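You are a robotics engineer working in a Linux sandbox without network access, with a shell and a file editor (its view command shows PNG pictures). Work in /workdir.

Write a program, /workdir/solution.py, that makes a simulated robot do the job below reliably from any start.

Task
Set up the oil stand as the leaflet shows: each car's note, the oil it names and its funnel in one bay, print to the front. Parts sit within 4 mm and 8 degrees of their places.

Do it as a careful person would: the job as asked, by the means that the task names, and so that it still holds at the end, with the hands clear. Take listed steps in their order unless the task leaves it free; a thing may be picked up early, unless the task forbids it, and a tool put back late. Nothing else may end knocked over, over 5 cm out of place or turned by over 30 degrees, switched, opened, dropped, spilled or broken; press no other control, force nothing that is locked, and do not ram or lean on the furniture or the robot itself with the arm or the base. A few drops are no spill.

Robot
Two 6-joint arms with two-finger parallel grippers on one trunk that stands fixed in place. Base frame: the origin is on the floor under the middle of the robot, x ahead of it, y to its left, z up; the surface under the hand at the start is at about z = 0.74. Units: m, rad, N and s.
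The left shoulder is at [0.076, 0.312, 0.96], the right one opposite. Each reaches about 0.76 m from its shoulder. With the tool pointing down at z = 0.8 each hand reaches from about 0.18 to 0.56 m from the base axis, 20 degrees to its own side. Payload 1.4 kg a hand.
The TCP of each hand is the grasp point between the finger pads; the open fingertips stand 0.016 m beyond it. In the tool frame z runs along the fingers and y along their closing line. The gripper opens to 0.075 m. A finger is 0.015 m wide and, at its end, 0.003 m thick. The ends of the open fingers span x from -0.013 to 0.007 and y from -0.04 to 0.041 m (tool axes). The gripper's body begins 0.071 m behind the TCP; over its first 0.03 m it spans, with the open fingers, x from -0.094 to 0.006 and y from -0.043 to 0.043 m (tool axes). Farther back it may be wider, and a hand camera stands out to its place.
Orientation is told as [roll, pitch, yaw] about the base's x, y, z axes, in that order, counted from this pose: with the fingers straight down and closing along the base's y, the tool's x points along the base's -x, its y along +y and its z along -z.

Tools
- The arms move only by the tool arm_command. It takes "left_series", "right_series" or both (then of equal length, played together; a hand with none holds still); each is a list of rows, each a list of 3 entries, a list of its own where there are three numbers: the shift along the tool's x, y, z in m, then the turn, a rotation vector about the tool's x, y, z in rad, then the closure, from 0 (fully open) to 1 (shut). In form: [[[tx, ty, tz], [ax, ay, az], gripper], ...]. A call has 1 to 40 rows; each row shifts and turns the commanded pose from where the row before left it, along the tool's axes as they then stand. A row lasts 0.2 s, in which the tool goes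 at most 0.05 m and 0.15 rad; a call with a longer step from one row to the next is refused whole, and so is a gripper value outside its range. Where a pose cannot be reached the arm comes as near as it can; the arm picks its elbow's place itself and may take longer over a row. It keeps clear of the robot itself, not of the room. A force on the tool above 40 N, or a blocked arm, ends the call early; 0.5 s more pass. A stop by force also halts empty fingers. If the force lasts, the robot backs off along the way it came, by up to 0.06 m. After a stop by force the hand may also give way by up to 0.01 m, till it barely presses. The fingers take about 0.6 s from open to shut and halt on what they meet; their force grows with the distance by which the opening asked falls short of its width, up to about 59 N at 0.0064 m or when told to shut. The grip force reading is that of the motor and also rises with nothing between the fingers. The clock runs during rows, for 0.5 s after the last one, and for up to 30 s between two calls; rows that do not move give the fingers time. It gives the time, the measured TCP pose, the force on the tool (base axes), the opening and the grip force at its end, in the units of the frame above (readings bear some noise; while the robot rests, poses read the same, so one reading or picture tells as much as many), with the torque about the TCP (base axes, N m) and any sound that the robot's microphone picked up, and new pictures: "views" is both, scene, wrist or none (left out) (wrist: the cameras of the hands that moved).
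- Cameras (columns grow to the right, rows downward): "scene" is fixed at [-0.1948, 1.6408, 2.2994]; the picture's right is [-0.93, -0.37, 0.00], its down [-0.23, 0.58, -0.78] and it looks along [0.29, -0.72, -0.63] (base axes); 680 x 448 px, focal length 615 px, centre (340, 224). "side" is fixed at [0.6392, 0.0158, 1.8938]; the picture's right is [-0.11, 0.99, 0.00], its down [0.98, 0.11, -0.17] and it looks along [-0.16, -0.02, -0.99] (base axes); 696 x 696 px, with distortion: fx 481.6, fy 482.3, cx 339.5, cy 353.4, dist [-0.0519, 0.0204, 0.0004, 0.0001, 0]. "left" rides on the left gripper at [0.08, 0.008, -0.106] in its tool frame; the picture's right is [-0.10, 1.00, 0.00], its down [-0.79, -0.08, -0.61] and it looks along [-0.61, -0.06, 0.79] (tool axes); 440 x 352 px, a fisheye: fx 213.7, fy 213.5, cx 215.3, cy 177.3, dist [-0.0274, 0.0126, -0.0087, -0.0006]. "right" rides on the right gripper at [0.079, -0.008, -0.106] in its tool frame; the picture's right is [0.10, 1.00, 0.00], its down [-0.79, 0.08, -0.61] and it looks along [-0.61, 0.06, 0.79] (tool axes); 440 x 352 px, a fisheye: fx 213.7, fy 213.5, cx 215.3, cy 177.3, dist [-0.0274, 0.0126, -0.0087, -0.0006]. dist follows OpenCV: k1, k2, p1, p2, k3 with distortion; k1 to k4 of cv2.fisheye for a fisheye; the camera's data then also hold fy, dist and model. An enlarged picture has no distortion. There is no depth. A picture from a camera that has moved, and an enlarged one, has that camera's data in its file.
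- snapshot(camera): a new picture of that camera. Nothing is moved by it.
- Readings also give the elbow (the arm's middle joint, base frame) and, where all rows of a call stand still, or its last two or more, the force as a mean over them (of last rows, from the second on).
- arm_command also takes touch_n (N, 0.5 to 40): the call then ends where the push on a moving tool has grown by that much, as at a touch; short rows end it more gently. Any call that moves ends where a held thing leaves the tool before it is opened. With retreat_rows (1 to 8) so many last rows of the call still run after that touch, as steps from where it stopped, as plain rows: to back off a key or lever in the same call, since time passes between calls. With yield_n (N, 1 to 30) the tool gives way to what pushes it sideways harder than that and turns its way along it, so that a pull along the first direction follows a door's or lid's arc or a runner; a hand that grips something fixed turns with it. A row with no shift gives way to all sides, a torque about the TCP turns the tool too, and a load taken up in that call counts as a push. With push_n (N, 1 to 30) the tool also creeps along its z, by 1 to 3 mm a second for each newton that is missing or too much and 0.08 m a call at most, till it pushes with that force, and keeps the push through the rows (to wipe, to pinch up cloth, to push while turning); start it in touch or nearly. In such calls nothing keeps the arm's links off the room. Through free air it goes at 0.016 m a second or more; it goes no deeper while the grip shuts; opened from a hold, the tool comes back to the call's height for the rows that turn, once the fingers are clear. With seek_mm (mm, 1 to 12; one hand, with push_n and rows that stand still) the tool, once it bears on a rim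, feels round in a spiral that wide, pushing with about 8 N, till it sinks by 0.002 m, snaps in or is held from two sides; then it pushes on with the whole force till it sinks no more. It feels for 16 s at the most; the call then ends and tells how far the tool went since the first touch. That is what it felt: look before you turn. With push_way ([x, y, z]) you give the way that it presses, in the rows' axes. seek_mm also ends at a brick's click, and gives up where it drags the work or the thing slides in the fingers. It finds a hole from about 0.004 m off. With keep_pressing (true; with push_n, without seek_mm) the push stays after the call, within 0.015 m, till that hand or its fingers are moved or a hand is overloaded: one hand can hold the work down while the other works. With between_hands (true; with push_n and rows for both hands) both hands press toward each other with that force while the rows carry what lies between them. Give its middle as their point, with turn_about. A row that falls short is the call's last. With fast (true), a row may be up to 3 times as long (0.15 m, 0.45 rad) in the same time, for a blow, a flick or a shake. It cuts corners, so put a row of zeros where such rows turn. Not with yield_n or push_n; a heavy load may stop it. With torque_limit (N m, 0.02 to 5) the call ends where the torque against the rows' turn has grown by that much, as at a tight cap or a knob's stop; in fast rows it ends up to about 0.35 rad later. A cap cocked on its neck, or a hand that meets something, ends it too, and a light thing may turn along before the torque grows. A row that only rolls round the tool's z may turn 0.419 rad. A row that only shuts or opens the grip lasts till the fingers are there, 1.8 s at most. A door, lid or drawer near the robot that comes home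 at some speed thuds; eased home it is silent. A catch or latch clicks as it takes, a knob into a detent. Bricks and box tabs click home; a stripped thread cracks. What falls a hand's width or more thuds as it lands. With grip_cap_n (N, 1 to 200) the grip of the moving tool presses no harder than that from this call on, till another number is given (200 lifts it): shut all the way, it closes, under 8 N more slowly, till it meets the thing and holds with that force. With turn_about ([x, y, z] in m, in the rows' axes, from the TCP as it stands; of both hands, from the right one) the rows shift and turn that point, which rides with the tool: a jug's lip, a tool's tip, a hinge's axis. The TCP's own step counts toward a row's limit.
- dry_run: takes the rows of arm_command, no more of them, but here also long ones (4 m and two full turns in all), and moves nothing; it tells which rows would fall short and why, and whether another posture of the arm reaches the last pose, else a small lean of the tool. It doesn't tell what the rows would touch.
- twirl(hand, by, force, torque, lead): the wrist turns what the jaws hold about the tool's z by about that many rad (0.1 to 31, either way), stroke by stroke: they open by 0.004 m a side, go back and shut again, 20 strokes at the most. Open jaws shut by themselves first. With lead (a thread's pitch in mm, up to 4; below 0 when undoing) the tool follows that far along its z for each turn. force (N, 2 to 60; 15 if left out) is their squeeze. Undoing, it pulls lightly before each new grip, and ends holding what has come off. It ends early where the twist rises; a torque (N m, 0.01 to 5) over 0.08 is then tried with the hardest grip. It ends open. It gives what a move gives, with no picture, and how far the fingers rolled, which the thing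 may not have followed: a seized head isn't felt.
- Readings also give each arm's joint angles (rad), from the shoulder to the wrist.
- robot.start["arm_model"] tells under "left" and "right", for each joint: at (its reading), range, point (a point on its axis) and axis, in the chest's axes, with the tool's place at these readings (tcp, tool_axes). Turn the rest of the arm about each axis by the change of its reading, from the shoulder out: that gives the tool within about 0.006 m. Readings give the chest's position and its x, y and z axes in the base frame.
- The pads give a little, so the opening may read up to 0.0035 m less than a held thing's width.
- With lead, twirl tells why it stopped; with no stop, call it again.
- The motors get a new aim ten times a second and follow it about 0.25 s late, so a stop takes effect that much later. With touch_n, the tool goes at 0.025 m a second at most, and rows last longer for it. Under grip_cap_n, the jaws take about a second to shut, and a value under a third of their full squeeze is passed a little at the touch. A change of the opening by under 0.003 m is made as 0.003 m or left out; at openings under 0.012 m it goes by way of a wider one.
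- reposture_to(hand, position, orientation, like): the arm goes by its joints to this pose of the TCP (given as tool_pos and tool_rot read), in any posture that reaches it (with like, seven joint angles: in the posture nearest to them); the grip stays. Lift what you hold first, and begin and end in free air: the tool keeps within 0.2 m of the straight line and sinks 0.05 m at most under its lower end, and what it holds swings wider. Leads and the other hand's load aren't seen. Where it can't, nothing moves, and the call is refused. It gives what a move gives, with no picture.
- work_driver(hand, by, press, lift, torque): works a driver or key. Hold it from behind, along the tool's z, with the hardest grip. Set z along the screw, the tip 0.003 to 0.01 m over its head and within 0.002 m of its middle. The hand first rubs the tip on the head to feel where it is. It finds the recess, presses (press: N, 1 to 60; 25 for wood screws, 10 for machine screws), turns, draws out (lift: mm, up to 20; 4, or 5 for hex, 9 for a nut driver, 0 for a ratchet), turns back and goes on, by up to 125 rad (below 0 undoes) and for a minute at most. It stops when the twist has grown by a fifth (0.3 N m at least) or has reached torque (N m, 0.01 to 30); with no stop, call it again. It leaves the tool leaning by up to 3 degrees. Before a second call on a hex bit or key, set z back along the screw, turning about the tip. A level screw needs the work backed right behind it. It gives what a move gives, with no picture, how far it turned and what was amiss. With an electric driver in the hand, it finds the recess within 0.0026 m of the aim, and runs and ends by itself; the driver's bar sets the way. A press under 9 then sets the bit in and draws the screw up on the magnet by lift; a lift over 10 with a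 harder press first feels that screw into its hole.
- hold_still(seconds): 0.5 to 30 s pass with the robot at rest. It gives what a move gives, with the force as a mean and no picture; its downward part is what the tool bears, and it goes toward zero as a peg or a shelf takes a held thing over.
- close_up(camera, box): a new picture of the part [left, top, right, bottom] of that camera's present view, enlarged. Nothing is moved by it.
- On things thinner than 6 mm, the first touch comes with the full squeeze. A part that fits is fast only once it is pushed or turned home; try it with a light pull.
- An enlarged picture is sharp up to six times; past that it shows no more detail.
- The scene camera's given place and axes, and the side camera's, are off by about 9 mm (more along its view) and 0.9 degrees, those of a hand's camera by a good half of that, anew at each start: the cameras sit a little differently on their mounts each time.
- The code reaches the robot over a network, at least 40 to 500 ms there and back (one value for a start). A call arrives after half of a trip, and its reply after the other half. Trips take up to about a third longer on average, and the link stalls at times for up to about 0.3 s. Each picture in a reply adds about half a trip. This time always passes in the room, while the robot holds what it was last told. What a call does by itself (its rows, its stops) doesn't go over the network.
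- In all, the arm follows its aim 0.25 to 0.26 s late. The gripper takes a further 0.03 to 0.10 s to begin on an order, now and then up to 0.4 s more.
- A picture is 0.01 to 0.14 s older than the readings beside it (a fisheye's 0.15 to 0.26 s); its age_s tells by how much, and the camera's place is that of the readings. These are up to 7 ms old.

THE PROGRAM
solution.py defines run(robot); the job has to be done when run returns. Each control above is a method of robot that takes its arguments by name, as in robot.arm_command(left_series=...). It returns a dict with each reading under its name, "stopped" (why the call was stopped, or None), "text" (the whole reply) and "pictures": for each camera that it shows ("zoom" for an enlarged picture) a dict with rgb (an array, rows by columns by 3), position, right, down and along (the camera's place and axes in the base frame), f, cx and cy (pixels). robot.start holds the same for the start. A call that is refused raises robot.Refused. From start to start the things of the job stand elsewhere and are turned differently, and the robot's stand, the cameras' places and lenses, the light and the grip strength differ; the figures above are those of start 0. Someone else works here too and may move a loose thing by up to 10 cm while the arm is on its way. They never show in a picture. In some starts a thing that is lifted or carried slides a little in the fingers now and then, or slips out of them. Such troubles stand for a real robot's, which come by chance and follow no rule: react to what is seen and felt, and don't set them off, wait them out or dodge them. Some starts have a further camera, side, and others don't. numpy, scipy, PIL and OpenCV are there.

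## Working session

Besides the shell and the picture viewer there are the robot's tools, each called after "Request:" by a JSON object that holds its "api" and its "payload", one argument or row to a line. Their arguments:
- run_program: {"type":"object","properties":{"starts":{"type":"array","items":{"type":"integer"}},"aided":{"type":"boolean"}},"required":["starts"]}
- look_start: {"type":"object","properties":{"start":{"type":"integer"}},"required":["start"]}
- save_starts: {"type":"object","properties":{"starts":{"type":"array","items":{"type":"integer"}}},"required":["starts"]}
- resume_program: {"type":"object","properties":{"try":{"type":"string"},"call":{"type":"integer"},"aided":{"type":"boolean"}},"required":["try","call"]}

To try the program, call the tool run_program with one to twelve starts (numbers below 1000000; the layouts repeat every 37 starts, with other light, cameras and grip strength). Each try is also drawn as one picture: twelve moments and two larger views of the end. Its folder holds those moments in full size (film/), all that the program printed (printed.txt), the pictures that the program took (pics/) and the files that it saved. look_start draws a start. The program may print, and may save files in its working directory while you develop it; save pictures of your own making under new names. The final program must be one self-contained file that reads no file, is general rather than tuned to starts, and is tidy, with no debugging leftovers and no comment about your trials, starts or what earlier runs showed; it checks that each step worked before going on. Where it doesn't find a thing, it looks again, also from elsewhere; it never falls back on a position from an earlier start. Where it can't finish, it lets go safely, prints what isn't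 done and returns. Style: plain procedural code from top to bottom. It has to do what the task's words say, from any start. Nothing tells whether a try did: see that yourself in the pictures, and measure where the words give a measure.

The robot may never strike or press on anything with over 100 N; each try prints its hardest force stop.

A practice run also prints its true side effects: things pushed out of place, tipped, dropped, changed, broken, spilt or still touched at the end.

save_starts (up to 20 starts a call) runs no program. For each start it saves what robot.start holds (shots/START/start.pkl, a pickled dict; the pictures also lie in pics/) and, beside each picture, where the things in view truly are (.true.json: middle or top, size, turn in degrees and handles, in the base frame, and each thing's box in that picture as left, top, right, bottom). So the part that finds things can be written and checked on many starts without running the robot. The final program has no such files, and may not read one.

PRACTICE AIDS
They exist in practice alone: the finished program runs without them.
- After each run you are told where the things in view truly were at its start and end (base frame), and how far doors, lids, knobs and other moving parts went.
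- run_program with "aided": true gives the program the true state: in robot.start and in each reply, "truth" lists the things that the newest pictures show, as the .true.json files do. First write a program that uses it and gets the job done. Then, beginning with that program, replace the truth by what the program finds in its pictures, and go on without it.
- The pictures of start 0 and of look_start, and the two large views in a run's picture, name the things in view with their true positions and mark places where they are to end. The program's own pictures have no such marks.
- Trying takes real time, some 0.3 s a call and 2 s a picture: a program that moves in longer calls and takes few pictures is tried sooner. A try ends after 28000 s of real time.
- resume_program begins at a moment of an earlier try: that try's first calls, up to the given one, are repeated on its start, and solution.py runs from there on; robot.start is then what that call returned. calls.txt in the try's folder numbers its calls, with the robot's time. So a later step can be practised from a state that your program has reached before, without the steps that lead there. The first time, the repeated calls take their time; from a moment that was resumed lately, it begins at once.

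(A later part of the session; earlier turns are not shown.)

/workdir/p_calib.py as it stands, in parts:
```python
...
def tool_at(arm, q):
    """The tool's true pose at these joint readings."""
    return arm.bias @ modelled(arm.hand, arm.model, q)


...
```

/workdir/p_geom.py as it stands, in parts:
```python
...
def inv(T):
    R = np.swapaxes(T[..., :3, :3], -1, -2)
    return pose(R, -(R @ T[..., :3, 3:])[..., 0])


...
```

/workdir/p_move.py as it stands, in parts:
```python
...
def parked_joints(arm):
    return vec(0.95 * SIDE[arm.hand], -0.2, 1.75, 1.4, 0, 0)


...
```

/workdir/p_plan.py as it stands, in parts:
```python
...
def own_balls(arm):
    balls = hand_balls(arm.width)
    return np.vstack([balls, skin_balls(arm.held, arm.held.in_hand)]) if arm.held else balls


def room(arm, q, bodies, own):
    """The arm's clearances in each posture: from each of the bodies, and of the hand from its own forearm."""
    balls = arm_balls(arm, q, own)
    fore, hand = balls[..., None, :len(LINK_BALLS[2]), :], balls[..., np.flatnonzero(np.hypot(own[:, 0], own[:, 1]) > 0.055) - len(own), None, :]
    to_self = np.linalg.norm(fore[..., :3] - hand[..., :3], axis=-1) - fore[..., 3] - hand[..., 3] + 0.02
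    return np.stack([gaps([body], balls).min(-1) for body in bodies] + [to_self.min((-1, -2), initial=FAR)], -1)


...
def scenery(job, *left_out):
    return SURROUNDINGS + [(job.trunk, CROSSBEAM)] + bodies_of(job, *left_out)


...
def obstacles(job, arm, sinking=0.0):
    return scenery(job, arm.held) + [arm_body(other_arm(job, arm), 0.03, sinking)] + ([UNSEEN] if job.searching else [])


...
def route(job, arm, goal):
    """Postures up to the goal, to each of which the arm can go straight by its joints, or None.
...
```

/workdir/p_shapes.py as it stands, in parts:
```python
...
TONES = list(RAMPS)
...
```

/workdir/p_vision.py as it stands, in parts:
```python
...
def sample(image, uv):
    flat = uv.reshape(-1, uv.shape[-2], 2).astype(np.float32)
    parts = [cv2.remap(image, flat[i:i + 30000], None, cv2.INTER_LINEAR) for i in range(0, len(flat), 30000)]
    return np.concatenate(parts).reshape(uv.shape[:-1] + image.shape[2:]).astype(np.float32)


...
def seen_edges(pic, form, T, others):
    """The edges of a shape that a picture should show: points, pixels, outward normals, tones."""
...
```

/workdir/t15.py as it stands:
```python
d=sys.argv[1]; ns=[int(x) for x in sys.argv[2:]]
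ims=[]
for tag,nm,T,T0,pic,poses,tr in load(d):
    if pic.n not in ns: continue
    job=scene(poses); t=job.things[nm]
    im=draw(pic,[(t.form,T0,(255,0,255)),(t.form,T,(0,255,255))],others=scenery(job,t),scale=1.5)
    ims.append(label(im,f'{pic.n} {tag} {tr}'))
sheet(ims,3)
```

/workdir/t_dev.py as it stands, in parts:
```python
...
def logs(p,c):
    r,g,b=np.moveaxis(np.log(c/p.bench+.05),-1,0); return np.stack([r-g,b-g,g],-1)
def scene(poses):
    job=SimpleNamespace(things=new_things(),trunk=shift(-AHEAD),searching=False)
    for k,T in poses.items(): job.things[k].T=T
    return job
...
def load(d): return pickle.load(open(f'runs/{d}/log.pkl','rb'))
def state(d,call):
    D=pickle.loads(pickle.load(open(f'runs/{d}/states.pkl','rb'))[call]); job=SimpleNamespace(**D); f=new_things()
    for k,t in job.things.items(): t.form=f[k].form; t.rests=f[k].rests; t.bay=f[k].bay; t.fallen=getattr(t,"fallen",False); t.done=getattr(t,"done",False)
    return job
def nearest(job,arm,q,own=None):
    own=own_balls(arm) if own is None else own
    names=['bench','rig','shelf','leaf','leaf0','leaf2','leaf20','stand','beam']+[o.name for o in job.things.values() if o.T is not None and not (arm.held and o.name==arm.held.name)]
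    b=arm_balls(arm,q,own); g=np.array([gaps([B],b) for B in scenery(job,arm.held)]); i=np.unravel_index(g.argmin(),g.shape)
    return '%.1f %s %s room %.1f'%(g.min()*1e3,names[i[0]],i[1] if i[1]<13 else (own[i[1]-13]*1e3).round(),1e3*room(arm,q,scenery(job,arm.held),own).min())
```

```bash
cd /workdir && for d in runs/*/; do r=$(basename $d); grep -h -B3 -A3 "STOP call.*left the tool" $d/printed.txt 2>/dev/null | sed 's/  */ /g' | cut -c1-170 | sed "s/^/$r /" | grep -v SETBACK; done | head -90
```

```text
022_start2 PLAN call 165 orange funnel twist cost 0.2 left yaw -30 lean 30 y -2 to [46.8 83.7 35.4 4. 2. 0. ]
022_start2 169 472 pre-grasp orange funnel m 0.73/0.81/82 at [ 53.4 67.2 104.6] r [4.6 2.1 3.4] true [ 49.5 74. 104. ] yaw -83 tilt 4
022_start2 173 478 gripped orange funnel miss [ 2.1 -0.8 -1.7] [-0.1 -0.1 -0.3] w 60.5 F [-1.7 0.4 0.7] g 8
022_start2  STOP call 174 stopped in row 3 (left hand): the held thing left the tool; the commanded pose is now the measured one
022_start2 Traceback (most recent call last):
022_start2  File "solution.py", line 1552, in run
022_start2  if t.goal is not None: set_part(job,t)
027_start10 PLAN call 352 green bottle set cost 0.8 right yaw 40 lean 48 y 4 to [-10.5 -78. 10.4 0. 0. 0. ]
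027_start10 355 1042 pre-grasp green bottle m 0.59/0.59/200 at [ 155.2 -279.1 73.1] r [ -0. -0. -82.2] true [ 153.5 -278. 73. ] yaw -172 tilt 0
027_start10 359 1050 gripped green bottle miss [ 0.9 -1. 0.1] [-0. 0.2 0.1] w 29.2 F [-1.9 -0.7 0.4] g 46
027_start10  STOP call 360 stopped in row 7 (right hand): the held thing left the tool; the commanded pose is now the measured one
027_start10 365 1060 find green bottle m 0.59/0.60/187 at [ 161.2 -277.7 73.1] r [ -0. 0. -73.3] true [ 157.5 -276. 73. ] yaw -164 tilt 0
027_start10 367 1068 find green bottle m 0.52/0.52/279 at [ 158.6 -275.4 73.1] r [ -0. -0. -73.4] true [ 157.5 -276. 73. ] yaw -164 tilt 0
028_start10 456 1293 watched orange note m 0.85/0.85/76 at [-63.8 75. 44.6] r [-2.8 -5.9 -0.1] d [-0.2 -0.6 -0.5 0.2 -0.3 -0.7] stand 0.72 true [-62.5 76. 44. ] yaw -90 tilt 7
028_start10 458 1296 in hand orange note m 0.00/0.00/0 at [-64.5 75.4 65.3] r [-0.4 -6. 0.5] d [-0.4 -0.4 -0.2 0. -0.1 -0. ] stand 0.75 true [-62.5 76. 64. ] yaw -89 tilt 7
028_start10 459 1297 watched orange note m 0.95/0.95/102 at [-64.2 75.3 65. ] r [ 0.3 -6.7 0.1] d [-0.7 -0.3 0.2 -0.3 0.6 0.8] stand 0.75 true [-62.5 76. 64. ] yaw -89 tilt 7
028_start10  STOP call 461 stopped in row 6 (left hand): the held thing left the tool; the commanded pose is now the measured one
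028_start10 466 1309 find orange note m 0.19/0.23/35 at [-67.6 75.3 63.7] r [ 0.3 -9.2 4.7] true [-101.5 73. 7. ] yaw -78 tilt 102
028_start10 469 1323 find orange note m 0.39/0.49/50 at [ 299.4 -350. 1. ] r [-69.6 69.1 69.6] true [-101.5 73. 7. ] yaw -78 tilt 102
029_start10 PLAN call 422 blue note set cost 0.8 left yaw -90 lean 30 y 9 to [-60.5 0. 10.4 0. -6.5 0. ]
029_start10 426 1208 pre-grasp blue note m 0.77/0.77/46 at [-68.8 215.7 28.1] r [-0. 0. 0.3] true [-67.5 215. 28. ] yaw -90 tilt 0
029_start10 429 1214 gripped blue note miss [-1.1 -1.2 -0.6] [0.1 0. 0. ] w 1.5 F [-0.2 0.5 -0.3] g 31
029_start10  STOP call 431 stopped in row 8 (left hand): the held thing left the tool; the commanded pose is now the measured one
029_start10 436 1225 find blue note m 0.28/0.28/42 at [-69.5 213.9 28. ] r [-0. 0. 2.6] true [-70.5 190. 36. ] yaw -92 tilt 17
029_start10 438 1233 find blue note m 0.19/0.28/131 at [-67.6 216. 28. ] r [-0. 0. 0.2] true [-70.5 190. 36. ] yaw -92 tilt 17
030_start48 PLAN call 29 drip tray set cost 2.2 left yaw -90 lean 15 y 39 to [49.5 0. 11.7 0. -3. 0. ]
030_start48  33 137 pre-grasp drip tray m 0.77/0.77/166 at [-131.3 -11.7 9. ] r [ 0. -0. 11.3] true [-131.5 -12. 9. ] yaw -79 tilt 0
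030_start48  36 142 gripped drip tray miss [-0.1 -0.1 0.3] [-0. 0. 0.1] w 2.5 F [-0.5 -0.4 -0.4] g 37
030_start48  STOP call 38 stopped in row 8 (left hand): the held thing left the tool; the commanded pose is now the measured one
030_start48  43 151 find drip tray m 0.53/0.53/177 at [-101. -15.6 9. ] r [-0. -0. -0.2] true [-98.5 -14. 15. ] yaw -90 tilt 15
030_start48  46 163 find drip tray m 0.35/0.35/384 at [-100.5 -16. 9. ] r [-0. 0. 0.3] true [-98.5 -14. 15. ] yaw -90 tilt 15
035_start51 PLAN call 52 funnel rail set w40 cost 0.7 left yaw -90 lean 40 y 9 to [ 49.5 0. 108.9 0. -4. 0. ]
035_start51  56 184 pre-grasp funnel rail m 0.92/0.92/123 at [-205.3 31.8 6.3] r [ -0. 0. -10.5] true [-205.5 33. 6. ] yaw -100 tilt 0
035_start51  59 188 gripped funnel rail miss [ 0.1 -0.7 -1. ] [ 0. 0.1 -0.2] w 39.5 F [-1. 0.1 0.4] g 51
035_start51  STOP call 61 stopped in row 7 (left hand): the held thing left the tool; the commanded pose is now the measured one
035_start51  66 197 find funnel rail m 0.63/0.63/145 at [-189.8 -54.5 6. ] r [ 0. -0. 173.9] true [-181.5 24. 6. ] yaw -96 tilt 0
035_start51  69 210 find funnel rail m 0.93/0.93/305 at [-180.9 24.5 7.2] r [ 0. 0.3 -6. ] true [-181.5 24. 6. ] yaw -96 tilt 0
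035_start52 PLAN call 328 green bottle set w30 cost 0.4 right yaw -0 lean 32 y 0 to [-10.5 -78. 10.4 0. 0. 0. ]
035_start52 331 876 pre-grasp green bottle m 0.67/0.72/212 at [-139.7 76.2 73. ] r [ 0. 0. 92.] true [-140.5 76. 73. ] yaw 2 tilt 0
035_start52 334 881 gripped green bottle miss [-0.1 1.6 0.6] [ 0.2 -0. -0.1] w 29.3 F [0.9 0.3 1.8] g 41
035_start52  STOP call 336 stopped in row 8 (right hand): the held thing left the tool; the commanded pose is now the measured one
035_start52 341 891 find green bottle m 0.76/0.81/133 at [-132.2 62. 72.9] r [ -0. 0. -93.2] true [-132.5 62. 73. ] yaw -3 tilt 0
035_start52 344 905 find green bottle m 0.72/0.72/345 at [-132.3 61.6 73.4] r [ 0. 0.1 86.7] true [-132.5 62. 73. ] yaw -3 tilt 0
035_start52 --
035_start52 PLAN call 401 blue note set w2 cost 0.9 left yaw -90 lean 20 y -1 to [-60.5 0. 10.4 0. -6.5 0. ]
035_start52 405 1060 pre-grasp blue note m 0.69/0.69/49 at [-68.3 217.3 28. ] r [-0. 0. 0.6] true [-67.5 215. 28. ] yaw -90 tilt 0
035_start52 409 1066 gripped blue note miss [0.3 0.4 0.2] [-0. 0. 0.1] w 1.1 F [-0.2 0.4 0.4] g 52
035_start52  STOP call 411 stopped in row 6 (left hand): the held thing left the tool; the commanded pose is now the measured one
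035_start52 416 1076 find blue note m 0.38/0.61/35 at [-21.4 215.3 28. ] r [-0. 0. -1.4] true [-40.5 184. 15. ] yaw -93 tilt 90
035_start52 418 1081 find blue note m 0.89/0.89/266 at [-41.2 184.6 16.7] r [ 2.4 91.3 -1.2] true [-40.5 184. 15. ] yaw -93 tilt 90
035_start52 --
035_start52 PLAN call 685 blue note stop w68 cost 9.4 right yaw -0 lean 80 y 0 to [-124.2 -27. 1. -110.4 29.6 110.4]
035_start52 688 1860 pre-grasp blue note m 0.88/0.88/97 at [-45.9 2.8 39.8] r [ 2.5 34.5 -0.9] true [-46.5 3. 40. ] yaw -91 tilt 35
035_start52 691 1865 gripped blue note miss [-0.4 0.4 -3.4] [ 0.2 -0.1 0.4] w 67.8 F [-1.3 -0.8 0.7] g 9
035_start52  STOP call 693 stopped in row 11 (right hand): the held thing left the tool; the commanded pose is now the measured one
035_start52 698 1877 find blue note m 0.10/0.16/132 at [-89.6 -10.8 126.5] r [-23.6 37.9 15. ] true [-105.5 78. 7. ] yaw 98 tilt 101
035_start52 700 1882 find blue note m 0.90/0.90/251 at [-106.2 78.5 6.6] r [ 132.4 6.5 -111.9] true [-105.5 78. 7. ] yaw 98 tilt 101
035_start52 --
035_start52 PLAN call 703 blue note stop w68 cost 6.7 left yaw -180 lean -70 y -0 to [-124.2 -27. 1. -110.4 29.6 110.4]
035_start52 706 1923 pre-grasp blue note m 0.83/0.83/134 at [-107. 78.4 7.5] r [ 133.2 7.2 -111.6] true [-105.5 78. 7. ] yaw 98 tilt 101
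035_start52 710 1929 gripped blue note miss [ 0.6 -1. -2.3] [ 0.1 0.1 -0.2] w 67.1 F [-0.1 -0.7 0.4] g 14
035_start52  STOP call 712 stopped in row 14 (left hand): the held thing left the tool; the commanded pose is now the measured one
035_start52 717 1940 find blue note m 0.87/0.87/134 at [-142.7 -13.3 4.3] r [-109. 25.2 113.8] true [-140.5 -14. 1. ] yaw 62 tilt 90
035_start52 720 1952 find blue note m 0.92/0.92/228 at [-140.5 -14.5 1.4] r [-110.2 27.7 112.5] true [-140.5 -14. 1. ] yaw 62 tilt 90
035_start52 --
035_start52 1002 2648 bottom blue note miss [-0.3 0.8 -0.2] [-0.1 -0.3 0.1] w 67.1 F [ 0.5 -1. 0.9] g 14
035_start52 1003 2649 in hand blue note m 0.90/0.90/71 at [-58. 0.2 34.7] r [ -1.7 -10.5 0.2] d [ 4.1 0.1 -0.2 0.9 -14.2 -1. ] stand 0.78 true [-58.5 -0. 35. ] yaw -90 tilt 7
035_start52 1004 2650 watched blue note m 0.89/0.89/99 at [-56.1 0.2 34.6] r [-1.9 -4.7 0.1] d [ 1. 0.2 1.4 1.1 -8.4 -1.2] stand 0.78 true [-58.5 -0. 35. ] yaw -90 tilt 7
035_start52  STOP call 1005 stopped in row 5 (right hand): the held thing left the tool; the commanded pose is now the measured one
035_start52 1010 2659 find blue note m 0.81/0.81/86 at [-60. -1.1 34.4] r [ 0. 0. -0.] true [-58.5 -1. 34. ] yaw -90 tilt 6
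035_start52 1013 2672 find blue note m 0.84/0.84/133 at [-57. -0.9 33.4] r [0.1 4.2 0.3] true [-58.5 -1. 34. ] yaw -90 tilt 6
035_start55 PLAN call 122 funnel rail set w40 cost 3.2 right yaw 90 lean 45 y -19 to [ 49.3 0. 109.9 0. -12. 0. ]
035_start55 126 412 pre-grasp funnel rail m 0.89/0.89/82 at [-219.5 30.9 6.7] r [0.1 0. 4.7] true [-219.5 31. 6. ] yaw -86 tilt 0
035_start55 129 417 gripped funnel rail miss [1. 0.4 0.2] [-0. -0.1 -0.2] w 38.9 F [-0.4 -0.6 -1.1] g 55
035_start55  STOP call 131 stopped in row 8 (right hand): the held thing left the tool; the commanded pose is now the measured one
035_start55 136 427 find funnel rail m 0.60/0.60/133 at [-169.3 125.5 6. ] r [ -0. -0. -174.4] true [-160.5 46. 6. ] yaw -85 tilt 0
035_start55 139 439 find funnel rail m 0.92/0.92/348 at [-161.1 45.8 7.3] r [0. 0.1 5.5] true [-160.5 46. 6. ] yaw -85 tilt 0
035_start55 --
035_start55 PLAN call 141 funnel rail set w40 cost 3.3 right yaw 90 lean 45 y -49 to [ 49.4 0. 109.4 0. -8. 0. ]
035_start55 145 496 pre-grasp funnel rail m 0.97/0.97/59 at [-160.4 46.5 6.3] r [0.1 0.3 5.6] true [-160.5 46. 6. ] yaw -85 tilt 0
035_start55 149 502 gripped funnel rail miss [-0.5 0.3 -0.4] [-0.1 0. 0. ] w 38.9 F [ 0.3 -0.7 0.1] g 55
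035_start55  STOP call 151 stopped in row 8 (right hand): the held thing left the tool; the commanded pose is now the measured one
035_start55 156 513 find funnel rail m 0.90/0.90/175 at [-136.1 40.6 6.1] r [ -0. 0. -179.3] true [-135.5 40. 6. ] yaw -89 tilt 0
035_start55 158 520 find funnel rail m 0.96/0.96/377 at [-135.7 40.3 6.8] r [0.1 0.4 0.6] true [-135.5 40. 6. ] yaw -89 tilt 0
037_start104 PLAN call 310 grey bottle stop w30 cost 4.0 left yaw 130 lean 40 y 4 to [-190. -15. 0. -0. -0. -120.]
037_start104 314 1185 pre-grasp grey bottle m 0.39/0.39/127 at [123.1 117.1 73. ] r [ -0. 0. 173.7] true [123.5 118. 73. ] yaw 83 tilt 0
037_start104 318 1193 gripped grey bottle miss [ 0. -1.9 -3.5] [0.1 0.1 0.2] w 29.3 F [-2.9 0.5 0.5] g 41
037_start104  STOP call 321 stopped in row 8 (left hand): the held thing left the tool; the commanded pose is now the measured one
037_start104 326 1219 find grey bottle m 0.31/0.31/119 at [-174.6 13.3 73. ] r [-0. -0. 89.1] true [-174.5 22. 73. ] yaw 139 tilt 0
037_start104 328 1226 find grey bottle m 0.67/0.67/340 at [-173.9 21.2 73. ] r [ -0. -0. -130.1] true [-174.5 22. 73. ] yaw 139 tilt 0
```

View /workdir/runs/037_start102/film.png

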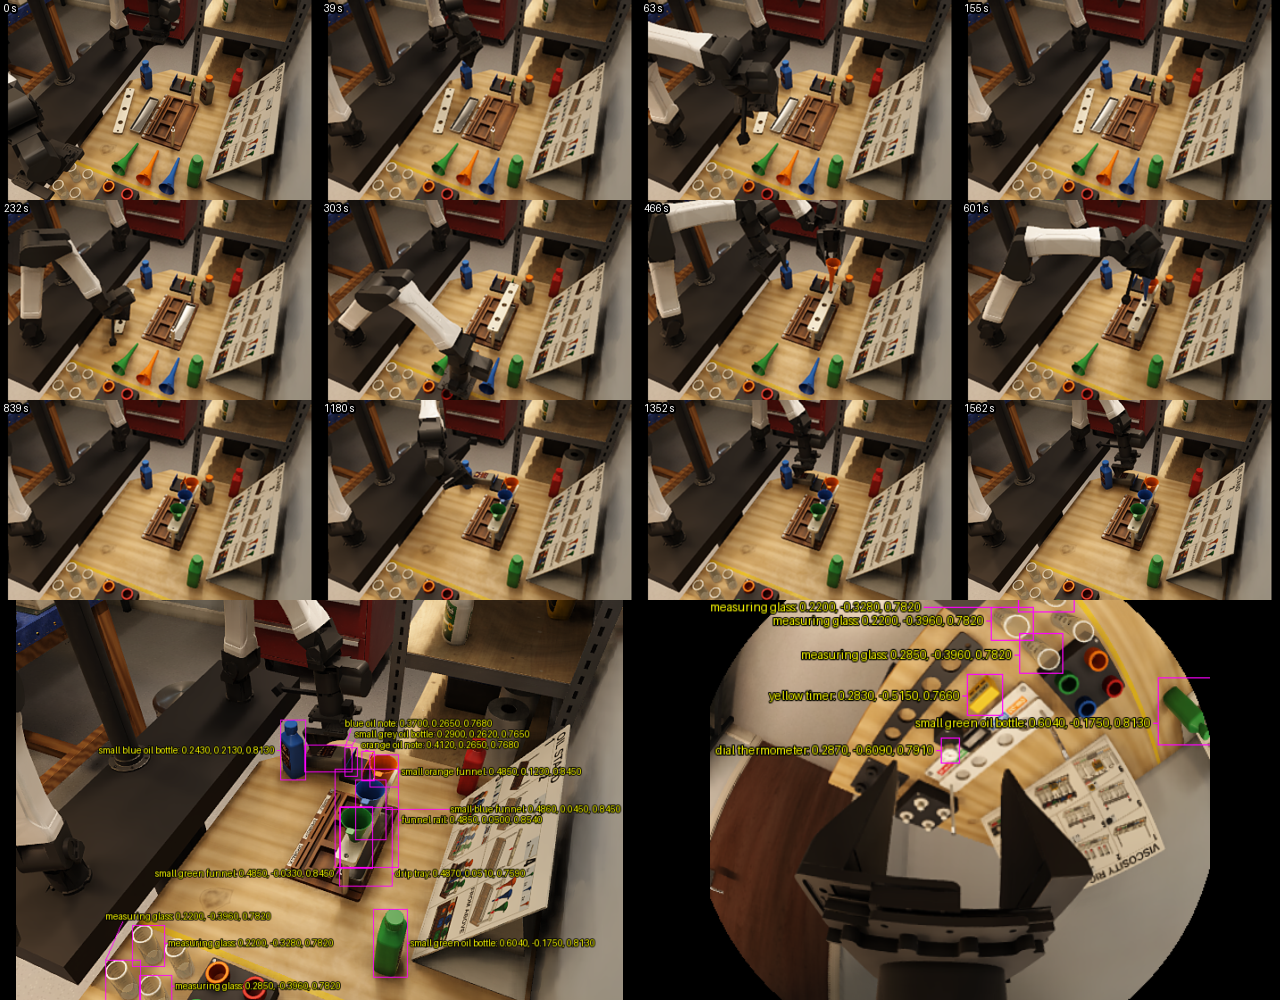

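```bash
cd /workdir && ./rng 037_start100 128 152; echo; ./rng 037_start105 190 208; echo; ./rng 037_start102 226 240; echo; ./rng 037_start102 271 317 150; echo; ./rng 037_start104 170 184
```

```text
128 454 bottom funnel rail miss [0.4 0.2 0.9] [0.6 -0.6 0.4] w 39.2 F [-0.1 0.4 -0.1] g 45
129 454 in hand funnel rail m 0.52/0.86/40 at [49.2 -0.5 115.9] r [0.5 -0.6 0.] d [-0 0 0 -0.1 0.2 0.1] stand 0.61 true [49.5 0 116.] yaw -90 tilt 1
133 459 find funnel rail m 0.88/0.88/74 at [49.6 -0.9 114.1] r [-0 0.2 0.] true [49.5 0 114.] yaw -90 tilt 0
135 466 find funnel rail m 0.87/0.87/260 at [49.8 -0.6 114.2] r [0.1 -1 -0.] true [49.5 0 114.] yaw -90 tilt 0
PLAN call 135 orange funnel set w56 cost 2.2 right yaw 100 lean 85 y 12 to [49.5 78 33 0 0 -60.]
138 482 pre-grasp orange funnel m 0.15/0.78/96 at [9.1 -234.5 20.9] r [17.5 -108.3 128.4] true [9.5 -232 20.] yaw 33 tilt 81
SETBACK call 138 the orange funnel is not where it was
140 484 find orange funnel m 0.33/0.78/96 at [9.5 -234.7 20.9] r [17.6 -108.3 128.5] true [9.5 -232 20.] yaw 33 tilt 81
140 484 find orange funnel m 0.33/0.78/96 at [9.5 -234.7 20.9] r [17.6 -108.3 128.5] true [9.5 -232 20.] yaw 33 tilt 81
140 484 find orange funnel m 0.33/0.78/96 at [9.5 -234.7 20.9] r [17.6 -108.3 128.5] true [9.5 -232 20.] yaw 33 tilt 81
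140 484 find orange funnel m 0.33/0.78/96 at [9.5 -234.7 20.9] r [17.6 -108.3 128.5] true [9.5 -232 20.] yaw 33 tilt 81
PLAN call 140 orange funnel set w56 cost 3.2 right yaw 105 lean 90 y 12 to [49.5 78 33 0 0 -60.]
143 517 pre-grasp orange funnel m 0.42/0.79/95 at [10.5 -232.9 21.] r [17.8 -108.4 128.6] true [9.5 -232 20.] yaw 33 tilt 81
MOVED 147 small orange funnel [9.5 -232 20.] 33.0 at 146 -> [9.5 -232 21.] 28.0 81
147 525 gripped orange funnel miss [-0.8 0.6 -0.8] [-0.1 0 0.3] w 52.4 F [0.1 0.7 0.7] g 11
MOVED 150 small blue funnel [94.5 -232 20.] 33.0 at 149 -> [132.5 -228 13.] 11.0 81
SETBACK call 151 the held thing left the tool

192 662 find blue funnel m 0.45/0.79/140 at [50.8 -4.7 104.4] r [0.6 -1.7 -2.8] true [50.5 -4 105.] yaw -92 tilt 2
PLAN call 192 green bottle stop w30 cost 4.4 right yaw 80 lean 64 y 8 to [-190 -15 0 0 0 30.]
196 689 pre-grasp green bottle m 0.71/0.76/87 at [111.1 -13.9 73.] r [-0 0 8.2] true [111.5 -18 73.] yaw -81 tilt 0
202 699 gripped green bottle miss [-0.4 0.5 0.3] [0 0 0.1] w 29.1 F [-0.8 -1.3 0.8] g 50
MOVED 205 small orange funnel [49.5 74 105.] -92.0 at 204 -> [49.5 75 104.] -99.0 5
SETBACK call 206 the held thing left the tool

228 813 find green funnel m 0.56/0.64/75 at [51.7 -83.8 105.9] r [-2.4 0 27.1] true [52.5 -83 105.] yaw -62 tilt 2
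PLAN call 228 green funnel twist w56 cost 0.3 left yaw -60 lean 30 y -4 to [49.5 -78 33 0 0 0.]
232 829 pre-grasp green funnel m 0.62/0.69/102 at [55.6 -80 104.7] r [-2.2 0.7 87.9] true [52.5 -83 105.] yaw -62 tilt 2
SETBACK call 232 the green funnel is not where it was
234 832 find green funnel m 0.66/0.72/103 at [52.7 -84.2 105.1] r [-1.8 -0.4 28.6] true [52.5 -83 105.] yaw -62 tilt 2
237 849 find green funnel m 0.50/0.73/158 at [51.8 -83.5 105.9] r [-2.3 -0.8 28.] true [52.5 -83 105.] yaw -62 tilt 2
PLAN call 237 green funnel twist w56 cost 0.4 right yaw 45 lean 30 y 3 to [49.5 -78 33 0 0 0.]
240 857 pre-grasp green funnel m 0.66/0.89/71 at [52.3 -83.9 104.7] r [-2.8 -0.8 27.2] true [52.5 -83 105.] yaw -62 tilt 2

SETBACK call 271 the held thing left the tool
276 959 find grey bottle m 0.10/0.10/59 at [202.8 327.7 73.] r [-0 0 -130.8] true [-145.5 212 25.] yaw 92 tilt 99
278 968 find grey bottle m 0.10/0.13/193 at [-8.4 248.9 67.7] r [-24.9 -159.2 67.] true [-145.5 212 25.] yaw 92 tilt 99
280 982 find grey bottle m 0.08/0.11/269 at [-24.1 285.6 48.1] r [20.8 -109.5 106.9] true [-145.5 212 25.] yaw 92 tilt 99
282 997 find grey bottle m 0.13/0.18/330 at [-56.6 242.2 89.1] r [143.3 -44 49.8] true [-145.5 212 25.] yaw 92 tilt 99
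284 1016 find grey bottle m 0.10/0.13/400 at [-12.1 253.6 50.9] r [50.6 119.4 -93.1] true [-145.5 212 25.] yaw 92 tilt 99
286 1036 find grey bottle m 0.17/0.25/231 at [-88 190.6 23.3] r [-39.6 89.7 -35.4] true [-145.5 212 25.] yaw 92 tilt 99
288 1058 find grey bottle m 0.14/0.15/319 at [-35.9 251.7 58.8] r [-25.6 142 -93.] true [-145.5 212 25.] yaw 92 tilt 99
291 1086 find grey bottle m 0.12/0.13/485 at [-30.3 287.7 40.3] r [94.5 -2.3 14.7] true [-145.5 212 25.] yaw 92 tilt 99
294 1114 find grey bottle m 0.10/0.10/447 at [-21.5 289 43.7] r [97.1 -4.5 3.] true [-145.5 212 25.] yaw 92 tilt 99
SETBACK call 297 the grey bottle is not to be found
299 1152 find grey bottle m 0.03/0.17/129 at [33.9 303.9 73.] r [0 0 -103.5] true [-145.5 212 25.] yaw 92 tilt 99
302 1170 find grey bottle m 0.11/0.14/215 at [-47.7 293.3 41.1] r [66.2 -90.5 104.8] true [-145.5 212 25.] yaw 92 tilt 99
304 1181 find grey bottle m 0.11/0.14/128 at [-104.8 -206.6 73.] r [-0 0 161.] true [-145.5 212 25.] yaw 92 tilt 99
306 1196 find grey bottle m 0.16/0.23/271 at [-83.5 213.7 26.9] r [-125.1 1.4 -124.7] true [-145.5 212 25.] yaw 92 tilt 99
308 1213 find grey bottle m 0.16/0.24/427 at [-89 197.7 30.] r [48.2 61.9 59.2] true [-145.5 212 25.] yaw 92 tilt 99
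310 1235 find grey bottle m 0.11/0.17/302 at [-82.7 210.6 46.5] r [-63.7 54.1 -38.5] true [-145.5 212 25.] yaw 92 tilt 99
312 1256 find grey bottle m 0.43/0.50/509 at [-145.8 211.7 25.1] r [134.3 0.3 -116.4] true [-145.5 212 25.] yaw 92 tilt 99
PLAN call 312 grey bottle stop w58 cost 7.8 left yaw 180 lean -90 y -0 to [-190 -136 21 -69.3 69.3 69.3]
315 1286 pre-grasp grey bottle m 0.02/0.13/129 at [-160.4 193.2 36.5] r [-102.6 44.8 104.9] true [-145.5 212 25.] yaw 92 tilt 99
SETBACK call 315 the grey bottle is not where it was
317 1289 find grey bottle m 0.11/0.17/124 at [-163.2 191.4 22.] r [-100.8 42 102.4] true [-145.5 212 25.] yaw 92 tilt 99
317 1289 find grey bottle m 0.12/0.41/19 at [-140.2 95.3 73.] r [-0 -0 120.] true [-145.5 212 25.] yaw 92 tilt 99
317 1289 find grey bottle m 0.10/0.37/19 at [-139.7 94.5 73.] r [0 -0 56.] true [-145.5 212 25.] yaw 92 tilt 99
317 1289 find grey bottle m 0.12/0.42/18 at [-140.6 95.8 73.] r [-0 -0 121.2] true [-145.5 212 25.] yaw 92 tilt 99
317 1289 find grey bottle m 0.12/0.42/19 at [-139.6 94.5 73.] r [0 -0 1.4] true [-145.5 212 25.] yaw 92 tilt 99
317 1289 find grey bottle m 0.12/0.41/19 at [-139.5 94.3 73.] r [0 0 -177.3] true [-145.5 212 25.] yaw 92 tilt 99
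317 1289 find grey bottle m 0.12/0.41/19 at [-140.1 95.2 73.] r [0 0 -118.3] true [-145.5 212 25.] yaw 92 tilt 99
SETBACK call 317 no free way for the left arm
317 1289 find grey bottle m 0.09/0.37/19 at [-139.7 94.5 73.] r [-0 -0 176.1] true [-145.5 212 25.] yaw 92 tilt 99
317 1289 find grey bottle m 0.13/0.20/29 at [-98.4 42.2 73.] r [-0 0 -34.] true [-145.5 212 25.] yaw 92 tilt 99
SETBACK call 317 no free way for the left arm
SETBACK call 317 the grey bottle is not to be found

170 608 find blue funnel m 0.71/0.71/323 at [125.2 -185.8 10.4] r [77.6 -37.3 79.6] true [122.5 -187 14.] yaw 22 tilt 81
172 626 find blue funnel m 0.70/0.70/323 at [125.2 -185.8 10.4] r [77.7 -37.3 79.6] true [122.5 -187 14.] yaw 22 tilt 81
174 649 find blue funnel m 0.71/0.71/322 at [125.2 -185.8 10.4] r [77.6 -36.9 79.3] true [122.5 -187 14.] yaw 22 tilt 81
PLAN call 174 blue funnel stop w66 cost 8.5 right yaw 25 lean -80 y -10 to [-147.1 125.5 4.4 68 -52.2 61.6]
177 684 pre-grasp blue funnel m 0.92/0.92/110 at [125.6 -189.4 12.7] r [81.5 -37.8 80.1] true [122.5 -187 14.] yaw 22 tilt 81
MOVED 178 small blue funnel [122.5 -187 14.] 22.0 at 177 -> [116.5 -190 16.] 22.0 81
MOVED 179 small blue funnel [116.5 -190 16.] 22.0 at 178 -> [123.5 -188 14.] 22.0 81
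 STOP call 179 stopped in row 11 (right hand): the force on the tool passed its limit at 40 N (the readings are from after the stop); the commanded pose is now the measured one
SETBACK call 179 the right arm ended early: stopped in row 11 (right hand): the force on the tool passed its limit at 40 N (the readings are from after the stop); the commanded pose is now t
181 696 find blue funnel m 0.88/0.88/105 at [132.2 -188.5 13.8] r [82 -36.4 78.9] true [121.5 -188 14.] yaw 23 tilt 81
MOVED 182 small blue funnel [121.5 -188 14.] 23.0 at 181 -> [108.5 -194 17.] 30.0 81
183 703 find blue funnel m 0.39/0.41/132 at [131.3 -186.7 5.3] r [88 -30.6 67.6] true [108.5 -194 17.] yaw 30 tilt 81
```

```bash
cd /workdir && cat > t23.py <<'EOF'
M=pickle.load(open('runs/037_start102/moves.pkl','rb'))
job=state('037_start102',312); job.move=None; a=job.arms['left']
a.q=[m for m in M if m[0]==315][0][4]; a.width=.075
job.arms['right'].q=parked_joints(job.arms['right'])
print(np.degrees(a.q), tool_at(a,a.q)[:3,3]*1e3, nearest(job,a,a.q))
for s in (False,True):
    job.searching=s
    print(s,(room(a,a.q[None],obstacles(job,a),own_balls(a))*1e3).round())
    t0=time.time(); r=route(job,a,parked_joints(a)); print(r and len(r),time.time()-t0)
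M=pickle.load(open('runs/037_start105/moves.pkl','rb'))
job=state('037_start105',192); a=job.arms['right']; t=job.things['green bottle']
for m in M:
    if m[0] in (202,): 
        a.held=t; t.in_hand=inv(tool_at(a,m[4]))@t.T; a.width=.03
    if m[0] in (203,204,205):
        for q in m[2][::2]: print(m[0],(tool_at(a,q-m[6])[:3,3]*1e3).round(),nearest(job,a,q-m[6]))
        print('end',np.degrees(m[4]-m[2][-1]+m[6]))
M=pickle.load(open('runs/037_start104/moves.pkl','rb'))
job=state('037_start104',174); a=job.arms['right']; a.width=.075
for m in M:
    if m[0] in (178,179):
        for q in m[2][::3]: print(m[0],(tool_at(a,q-m[6])[:3,3]*1e3).round(),nearest(job,a,q-m[6]))
        print('end',np.degrees(m[4]-m[2][-1]+m[6]),nearest(job,a,m[4]),tool_at(a,m[4]).round(2))
EOF
./mk t23.py; ./rng 037_start105 300 375 160; ./mk t15.py 037_start102 286 312 315 ; cp v/a.png v/b.png;  ./mk t15.py 037_start100 138 143
```

```text
[ -6.99   8.59 135.1   30.48  -1.02   9.63] [-144.23  212.45   78.31] 5.8 blue bottle [ -0. -45. -31.  10.] room 5.8
False [[30. 30. 30. 30. 30. 30. 30. 30. 30. 30. 30. 30. 30. 30. 22.  6. 30. 30. 30. 30. 30. 30. 30. 30.]]
1 0.01838088035583496
True [[ 30.  30.  30.  30.  30.  30.  30.  30.  30.  30.  30.  30.  30.  30.  22.   6.  30.  30.  30.  30.  30.  30.  30. -77.  30.]]
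None 9.087416887283325
203 [109. -17. 140.] 0.8 bench [134.  15.  43.   0.] room 0.8
203 [114. -14. 160.] 15.4 blue funnel [-19.  18.  -6.   4.] room 15.4
203 [114. -14. 180.] 18.7 blue funnel [ 0. 18.  0.  3.] room 18.7
end [-0.17  2.11  0.05  1.78 -1.21  0.12]
204 [116. -14. 183.] 20.8 blue funnel [ 1. 17.  5.  3.] room 20.8
204 [117. -10. 199.] 24.3 blue funnel [24. 21. 27.  0.] room 24.3
204 [118.  -6. 229.] 30.0 bench 0 room 30.0
204 [116.  -4. 265.] 30.0 bench 0 room 30.0
204 [112.  -4. 299.] 30.0 bench 0 room 30.0
204 [108.  -5. 321.] 30.0 bench 0 room 30.0
204 [105.  -4. 327.] 30.0 bench 0 room 30.0
204 [ 91.  -3. 340.] 30.0 bench 0 room 30.0
204 [ 66.  -3. 361.] 30.0 bench 0 room 30.0
204 [ 35.  -4. 384.] 30.0 bench 0 room 30.0
204 [  3.  -7. 406.] 30.0 bench 0 room 30.0
204 [-21. -10. 421.] 30.0 bench 0 room 30.0
204 [-31. -12. 427.] 30.0 bench 0 room 30.0
end [-0.16  0.88  0.91  1.84 -1.   -0.15]
205 [-31. -10. 418.] 30.0 bench 0 room 30.0
205 [-31. -10. 418.] 30.0 bench 0 room 30.0
end [-0.03  0.49 -0.31  1.13 -0.5  -0.28]
178 [ 139. -255.   69.] 18.4 blue funnel [-4. 39. 15.  1.] room 18.4
178 [ 128. -260.   60.] 1.7 blue funnel [ -4. -39.  15.   1.] room 1.7
178 [ 108. -270.   48.] -9.3 blue funnel [-10. -40.   5.   3.] room -9.3
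178 [  90. -279.   40.] -5.0 blue funnel [ -6. -40.   5.   3.] room -5.0
178 [  85. -279.   33.] -3.7 blue funnel [ -2. -41.  -6.   4.] room -3.7
end [ 0.38 -6.02  4.26 -6.95 -1.38  0.43] -1.5 blue funnel [ -7. -39.  10.   2.] room -1.5 [[ 0.45 -0.89  0.04  0.11]
 [-0.89 -0.45  0.01 -0.27]
 [ 0.   -0.04 -1.    0.06]
 [ 0.    0.    0.    1.  ]]
179 [  97. -273.   46.] -9.0 blue funnel [-10. -40.   5.   3.] room -9.0
179 [ 102. -274.   51.] -7.4 blue funnel [-10. -40.   5.   3.] room -7.4
179 [  80. -282.   33.] 0.8 blue funnel [ -4. -41. -13.   5.] room 0.8
179 [  74. -283.   23.] -1.0 blue funnel [ -0. -45. -31.  10.] room -1.0
end [ 0.38 -5.11  2.29 -9.76 -1.78  1.18] -4.3 blue funnel [-10. -40.   5.   3.] room -4.3 [[ 0.46 -0.89  0.06  0.12]
 [-0.89 -0.46  0.01 -0.27]
 [ 0.01 -0.06 -1.    0.05]
 [ 0.    0.    0.    1.  ]]
301 1110 find green funnel m 0.76/0.85/141 at [50.3 -82.1 105.5] r [0.4 -0.9 1.6] true [50.5 -83 105.] yaw -87 tilt 1
308 1140 find orange funnel m 0.49/0.70/122 at [49.1 75 104.2] r [4 -1.1 -8.7] true [49.5 74 104.] yaw -99 tilt 4
312 1158 find orange funnel m 0.47/0.66/167 at [48.5 74.9 104.] r [3.9 -0.1 -10.] true [49.5 74 104.] yaw -99 tilt 4
312 1158 find blue funnel m 0.45/0.76/188 at [49.8 -4.6 104.8] r [0.5 -0 -2.3] true [49.5 -5 105.] yaw -93 tilt 1
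312 1158 find green funnel m 0.79/0.85/199 at [50.5 -82.4 105.1] r [0.5 -1.4 3.3] true [50.5 -83 105.] yaw -87 tilt 1
SETBACK call 312 a part has left its place
PLAN call 312 orange funnel twist w56 cost 0.2 left yaw -50 lean 35 y -4 to [49.5 78 33 0 0 0.]
315 1169 pre-grasp orange funnel m 0.92/0.92/69 at [48.9 76.6 105.4] r [4.2 -1.6 -7.6] true [49.5 74 104.] yaw -99 tilt 4
319 1176 gripped orange funnel miss [1.2 -1.4 -2.9] [-0.1 -0 0.3] w 53.0 F [0.6 0.6 -0.6] g 8
321 1179 in hand orange funnel m 0.74/0.74/54 at [48.5 74.5 108.6] r [1.8 1.2 -0.] d [-0.5 -0.1 1 -0.1 2 0.2] stand 0.75 true [49.5 72 108.] yaw -91 tilt 1
323 1182 bottom orange funnel miss [0.4 -0.8 0.7] [-0.3 -0.4 -0.1] w 53.0 F [-1.1 0.3 1.4] g 7
327 1187 find orange funnel m 0.76/0.78/66 at [48.6 74.2 105.] r [-0.3 0.4 -1.1] true [49.5 73 105.] yaw -91 tilt 1
329 1193 find orange funnel m 0.54/0.76/119 at [49.5 73 104.3] r [1.3 1 -1.3] true [49.5 73 105.] yaw -91 tilt 1
334 1218 find orange funnel m 0.45/0.92/39 at [48.1 71.9 105.5] r [-0.1 0.9 -2.7] true [49.5 73 105.] yaw -91 tilt 1
337 1231 find orange funnel m 0.42/0.67/90 at [47.8 72.1 105.] r [0 1.9 -3.3] true [49.5 73 105.] yaw -91 tilt 1
339 1236 find orange funnel m 0.53/0.69/160 at [49.1 74.1 104.4] r [1.7 1.2 -0.3] true [49.5 73 105.] yaw -91 tilt 1
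342 1248 find orange funnel m 0.49/0.66/209 at [49.3 73.9 103.9] r [1.8 1.1 -0.1] true [49.5 73 105.] yaw -91 tilt 1
342 1248 find blue funnel m 0.55/0.78/186 at [49.6 -4.8 105.] r [0.7 0.1 -2.3] true [49.5 -5 105.] yaw -93 tilt 1
342 1248 find green funnel m 0.81/0.86/164 at [50.8 -83 104.5] r [0.2 -1.1 3.] true [50.5 -83 105.] yaw -87 tilt 1
SETBACK call 342 a part has left its place
PLAN call 342 orange funnel twist w56 cost 0.2 left yaw -45 lean 30 y -3 to [49.5 78 33 0 0 0.]
345 1260 pre-grasp orange funnel m 0.71/0.83/73 at [49 73.9 105.6] r [0.6 0.1 0.5] true [49.5 73 105.] yaw -91 tilt 1
349 1268 gripped orange funnel miss [-0.6 -0.2 -0.9] [-0.1 0.3 -0.1] w 52.5 F [1.5 0.9 -0.2] g 9
351 1270 in hand orange funnel m 0.86/0.86/49 at [48.9 74.3 107.4] r [0.6 1.2 0.] d [-0.2 -0.1 0.9 0.8 1.2 -0.] stand 0.75 true [49.5 72 107.] yaw -91 tilt 1
353 1272 bottom orange funnel miss [0.2 1.8 0.6] [0.2 0.2 0.1] w 52.5 F [1.3 0.1 0.7] g 9
357 1277 find orange funnel m 0.79/0.83/72 at [48.6 73.6 105.7] r [-1.5 0.7 -0.6] true [49.5 72 105.] yaw -91 tilt 1
359 1283 find orange funnel m 0.61/0.70/134 at [47.7 75.1 106.4] r [0.7 1.5 -0.2] true [49.5 72 105.] yaw -91 tilt 1
361 1288 find orange funnel m 0.53/0.63/189 at [49 73.2 105.5] r [-0.5 0.6 -1.2] true [49.5 72 105.] yaw -91 tilt 1
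366 1308 find orange funnel m 0.42/0.57/120 at [48.7 73.3 105.] r [-0.9 1.3 -2.] true [49.5 72 105.] yaw -91 tilt 1
369 1321 find orange funnel m 0.41/0.53/192 at [49 73.2 105.6] r [-0.6 0.3 -1.4] true [49.5 72 105.] yaw -91 tilt 1
371 1332 find orange funnel m 0.49/0.58/258 at [49.6 73.4 105.3] r [-0.7 0.5 -1.1] true [49.5 72 105.] yaw -91 tilt 1
371 1332 find blue funnel m 0.44/0.77/168 at [50 -4.6 104.9] r [0.6 0.2 -2.3] true [49.5 -5 105.] yaw -93 tilt 1
371 1332 find green funnel m 0.79/0.91/113 at [51.3 -82.7 104.6] r [0.5 -1.1 4.7] true [50.5 -83 105.] yaw -87 tilt 1
375 1352 find green funnel m 0.59/0.80/180 at [50.9 -82.7 105.] r [0.6 -1.1 2.7] true [50.5 -83 105.] yaw -87 tilt 1
PLAN call 375 grey bottle set w30 cost 2.2 left yaw -20 lean 16 y -1 to [-10.5 78 10.4 0 0 0.]
```

View /workdir/v/b.png

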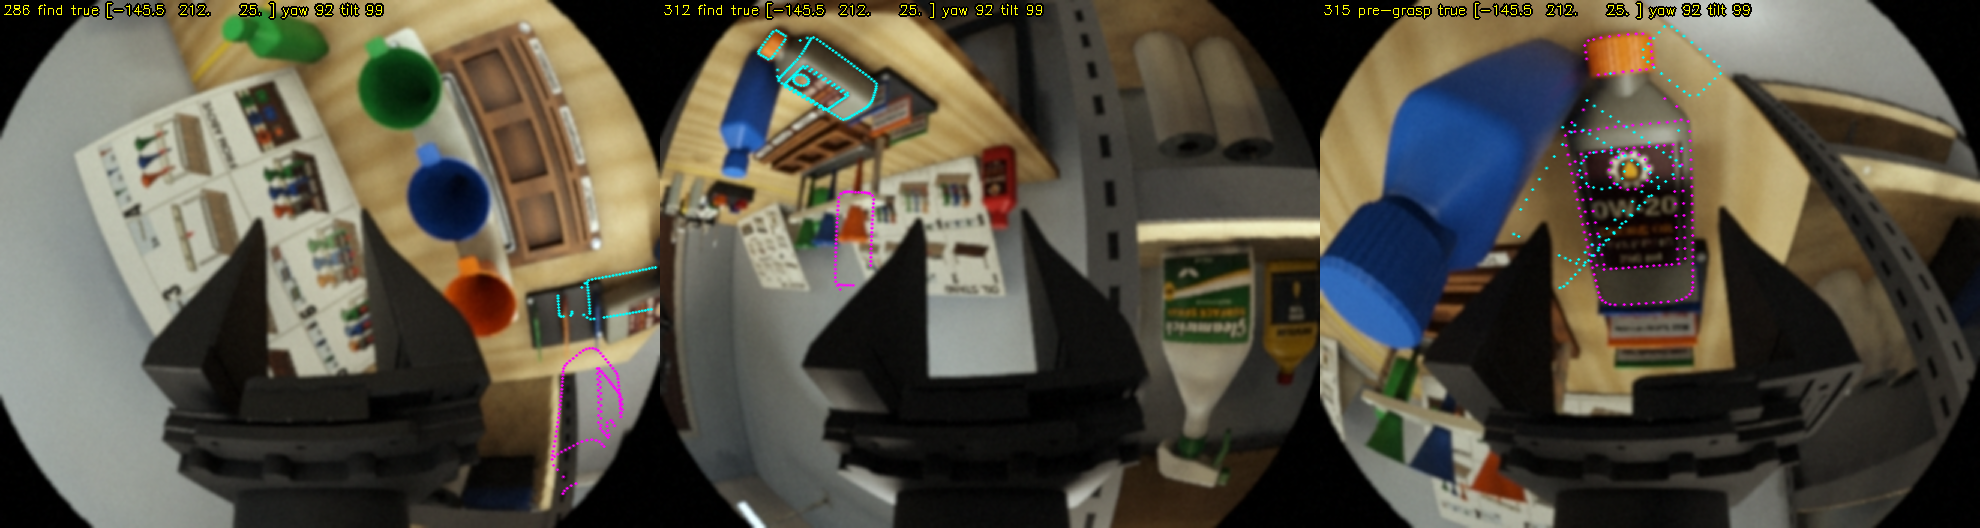

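```bash
cd /workdir && cat > t24.py <<'EOF'
import re
data=[]
for d in sorted(glob.glob('runs/03[0-7]_*/log.pkl')):
    try: L=pickle.load(open(d,'rb'))
    except Exception: continue
    seen=set()
    for tag,nm,T,T0,pic,poses,tr in L:
        if nm!='grey bottle' or not tr or 'OLD' in tr or pic.n in seen: continue
        v=[float(x) for x in re.findall(r'-?\d+\.?\d*',tr)]
        job=scene(poses); t=job.things[nm]
        for U in (T,T0):
            if U is not None and np.linalg.norm(cen(t,U)-v[:3])<3.5 and abs(np.degrees(np.arccos(np.clip(U[2,2],-1,1)))-v[4])<3:
                seen.add(pic.n); data.append((tag if v[4]<30 else 'lying',d[5:17],U,pic,poses)); break
pickle.dump(data,open('/tmp/grey.pkl','wb'))
import collections; print(collections.Counter(d[0] for d in data))
ins=[];outs=[]
for tag,d,U,pic,poses in data:
    job=scene(poses); t=job.things['grey bottle']
    P,uv,n,tones=seen_edges(pic,t.form,U,scenery(job,t)); k=tones==TONES.index('grey')
    if k.sum()<5: continue
    a=logs(pic,sample(pic.rgb,(uv-2.5*n)[k][None])[0]); b=logs(pic,sample(pic.rgb,(uv+2.5*n)[k][None])[0])
    ins.append(a); outs.append(b)
    if len(ins)%6==0 or tag=='lying': print(d,tag,pic.n,k.sum(),np.median(a,0),np.median(b,0),np.median(a-b,0))
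EOF
./mk t24.py | cut -c1-130
```

```text
Counter({'find': 43, 'in hand': 35, 'pre-grasp': 14, 'watched': 4, 'lying': 2})
030_start41/ find 261 48 [ 0.02  0.07 -0.69] [ 0.28 -0.07 -0.91] [-0.03  0.    0.11]
030_start42/ in hand 239 74 [ 0.04  0.08 -0.63] [ 0.26 -0.04 -0.84] [-0.07  0.02  0.07]
035_start51/ find 28 55 [ 0.08 -0.09 -1.09] [-0.   -0.03 -0.3 ] [ 0.08 -0.09 -0.92]
035_start51/ pre-grasp 286 82 [ 0.02  0.02 -0.52] [-0.   -0.01 -0.08] [ 0.01  0.01 -0.39]
035_start51/ find 513 33 [-0.01  0.17 -0.17] [ 0.1   0.08 -0.35] [-0.15  0.08  0.24]
035_start52/ in hand 165 74 [ 0.05  0.01 -0.69] [ 0.03 -0.01 -0.2 ] [ 0.01  0.02 -0.49]
035_start52/ find 284 51 [ 0.02  0.07 -0.69] [ 0.28 -0.05 -0.92] [ 0.01 -0.05  0.03]
035_start53/ in hand 314 77 [ 0.02  0.07 -0.54] [ 0.22 -0.07 -0.97] [-0.07  0.06  0.26]
035_start55/ pre-grasp 382 32 [ 0.09 -0.03 -1.28] [ 0.07  0.04 -0.34] [ 0.04 -0.03 -0.85]
035_start55/ in hand 533 75 [ 0.    0.11 -0.47] [ 0.07 -0.   -0.79] [-0.08  0.13  0.26]
036_start41/ find 27 27 [ 0.15 -0.19 -1.03] [-0.02  0.02  0.07] [ 0.17 -0.22 -0.99]
037_start100 in hand 553 37 [ 0.49  0.48 -0.59] [ 0.44  0.54 -0.52] [ 0.06 -0.1  -0.06]
037_start100 find 576 32 [ 0.09 -0.05 -0.13] [ 0.19 -0.05 -0.5 ] [-0.03  0.03  0.26]
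037_start102 lying 312 69 [-0.01  0.03 -0.51] [-0.01  0.   -0.65] [-0.03  0.01  0.31]
037_start104 pre-grasp 314 73 [ 0.13 -0.08 -1.31] [ 0.11 -0.03 -0.72] [ 0.01 -0.06 -0.63]
037_start104 in hand 350 46 [ 0.06  0.03 -0.82] [ 0.03 -0.06 -0.  ] [ 0.01  0.05 -0.4 ]
037_start105 in hand 393 74 [ 0.05  0.02 -0.44] [ 0.22 -0.08 -0.8 ] [-0.07  0.08  0.35]
037_start105 lying 431 80 [-0.02  0.06 -0.36] [ 0.14 -0.   -0.43] [-0.05  0.03  0.02]
```

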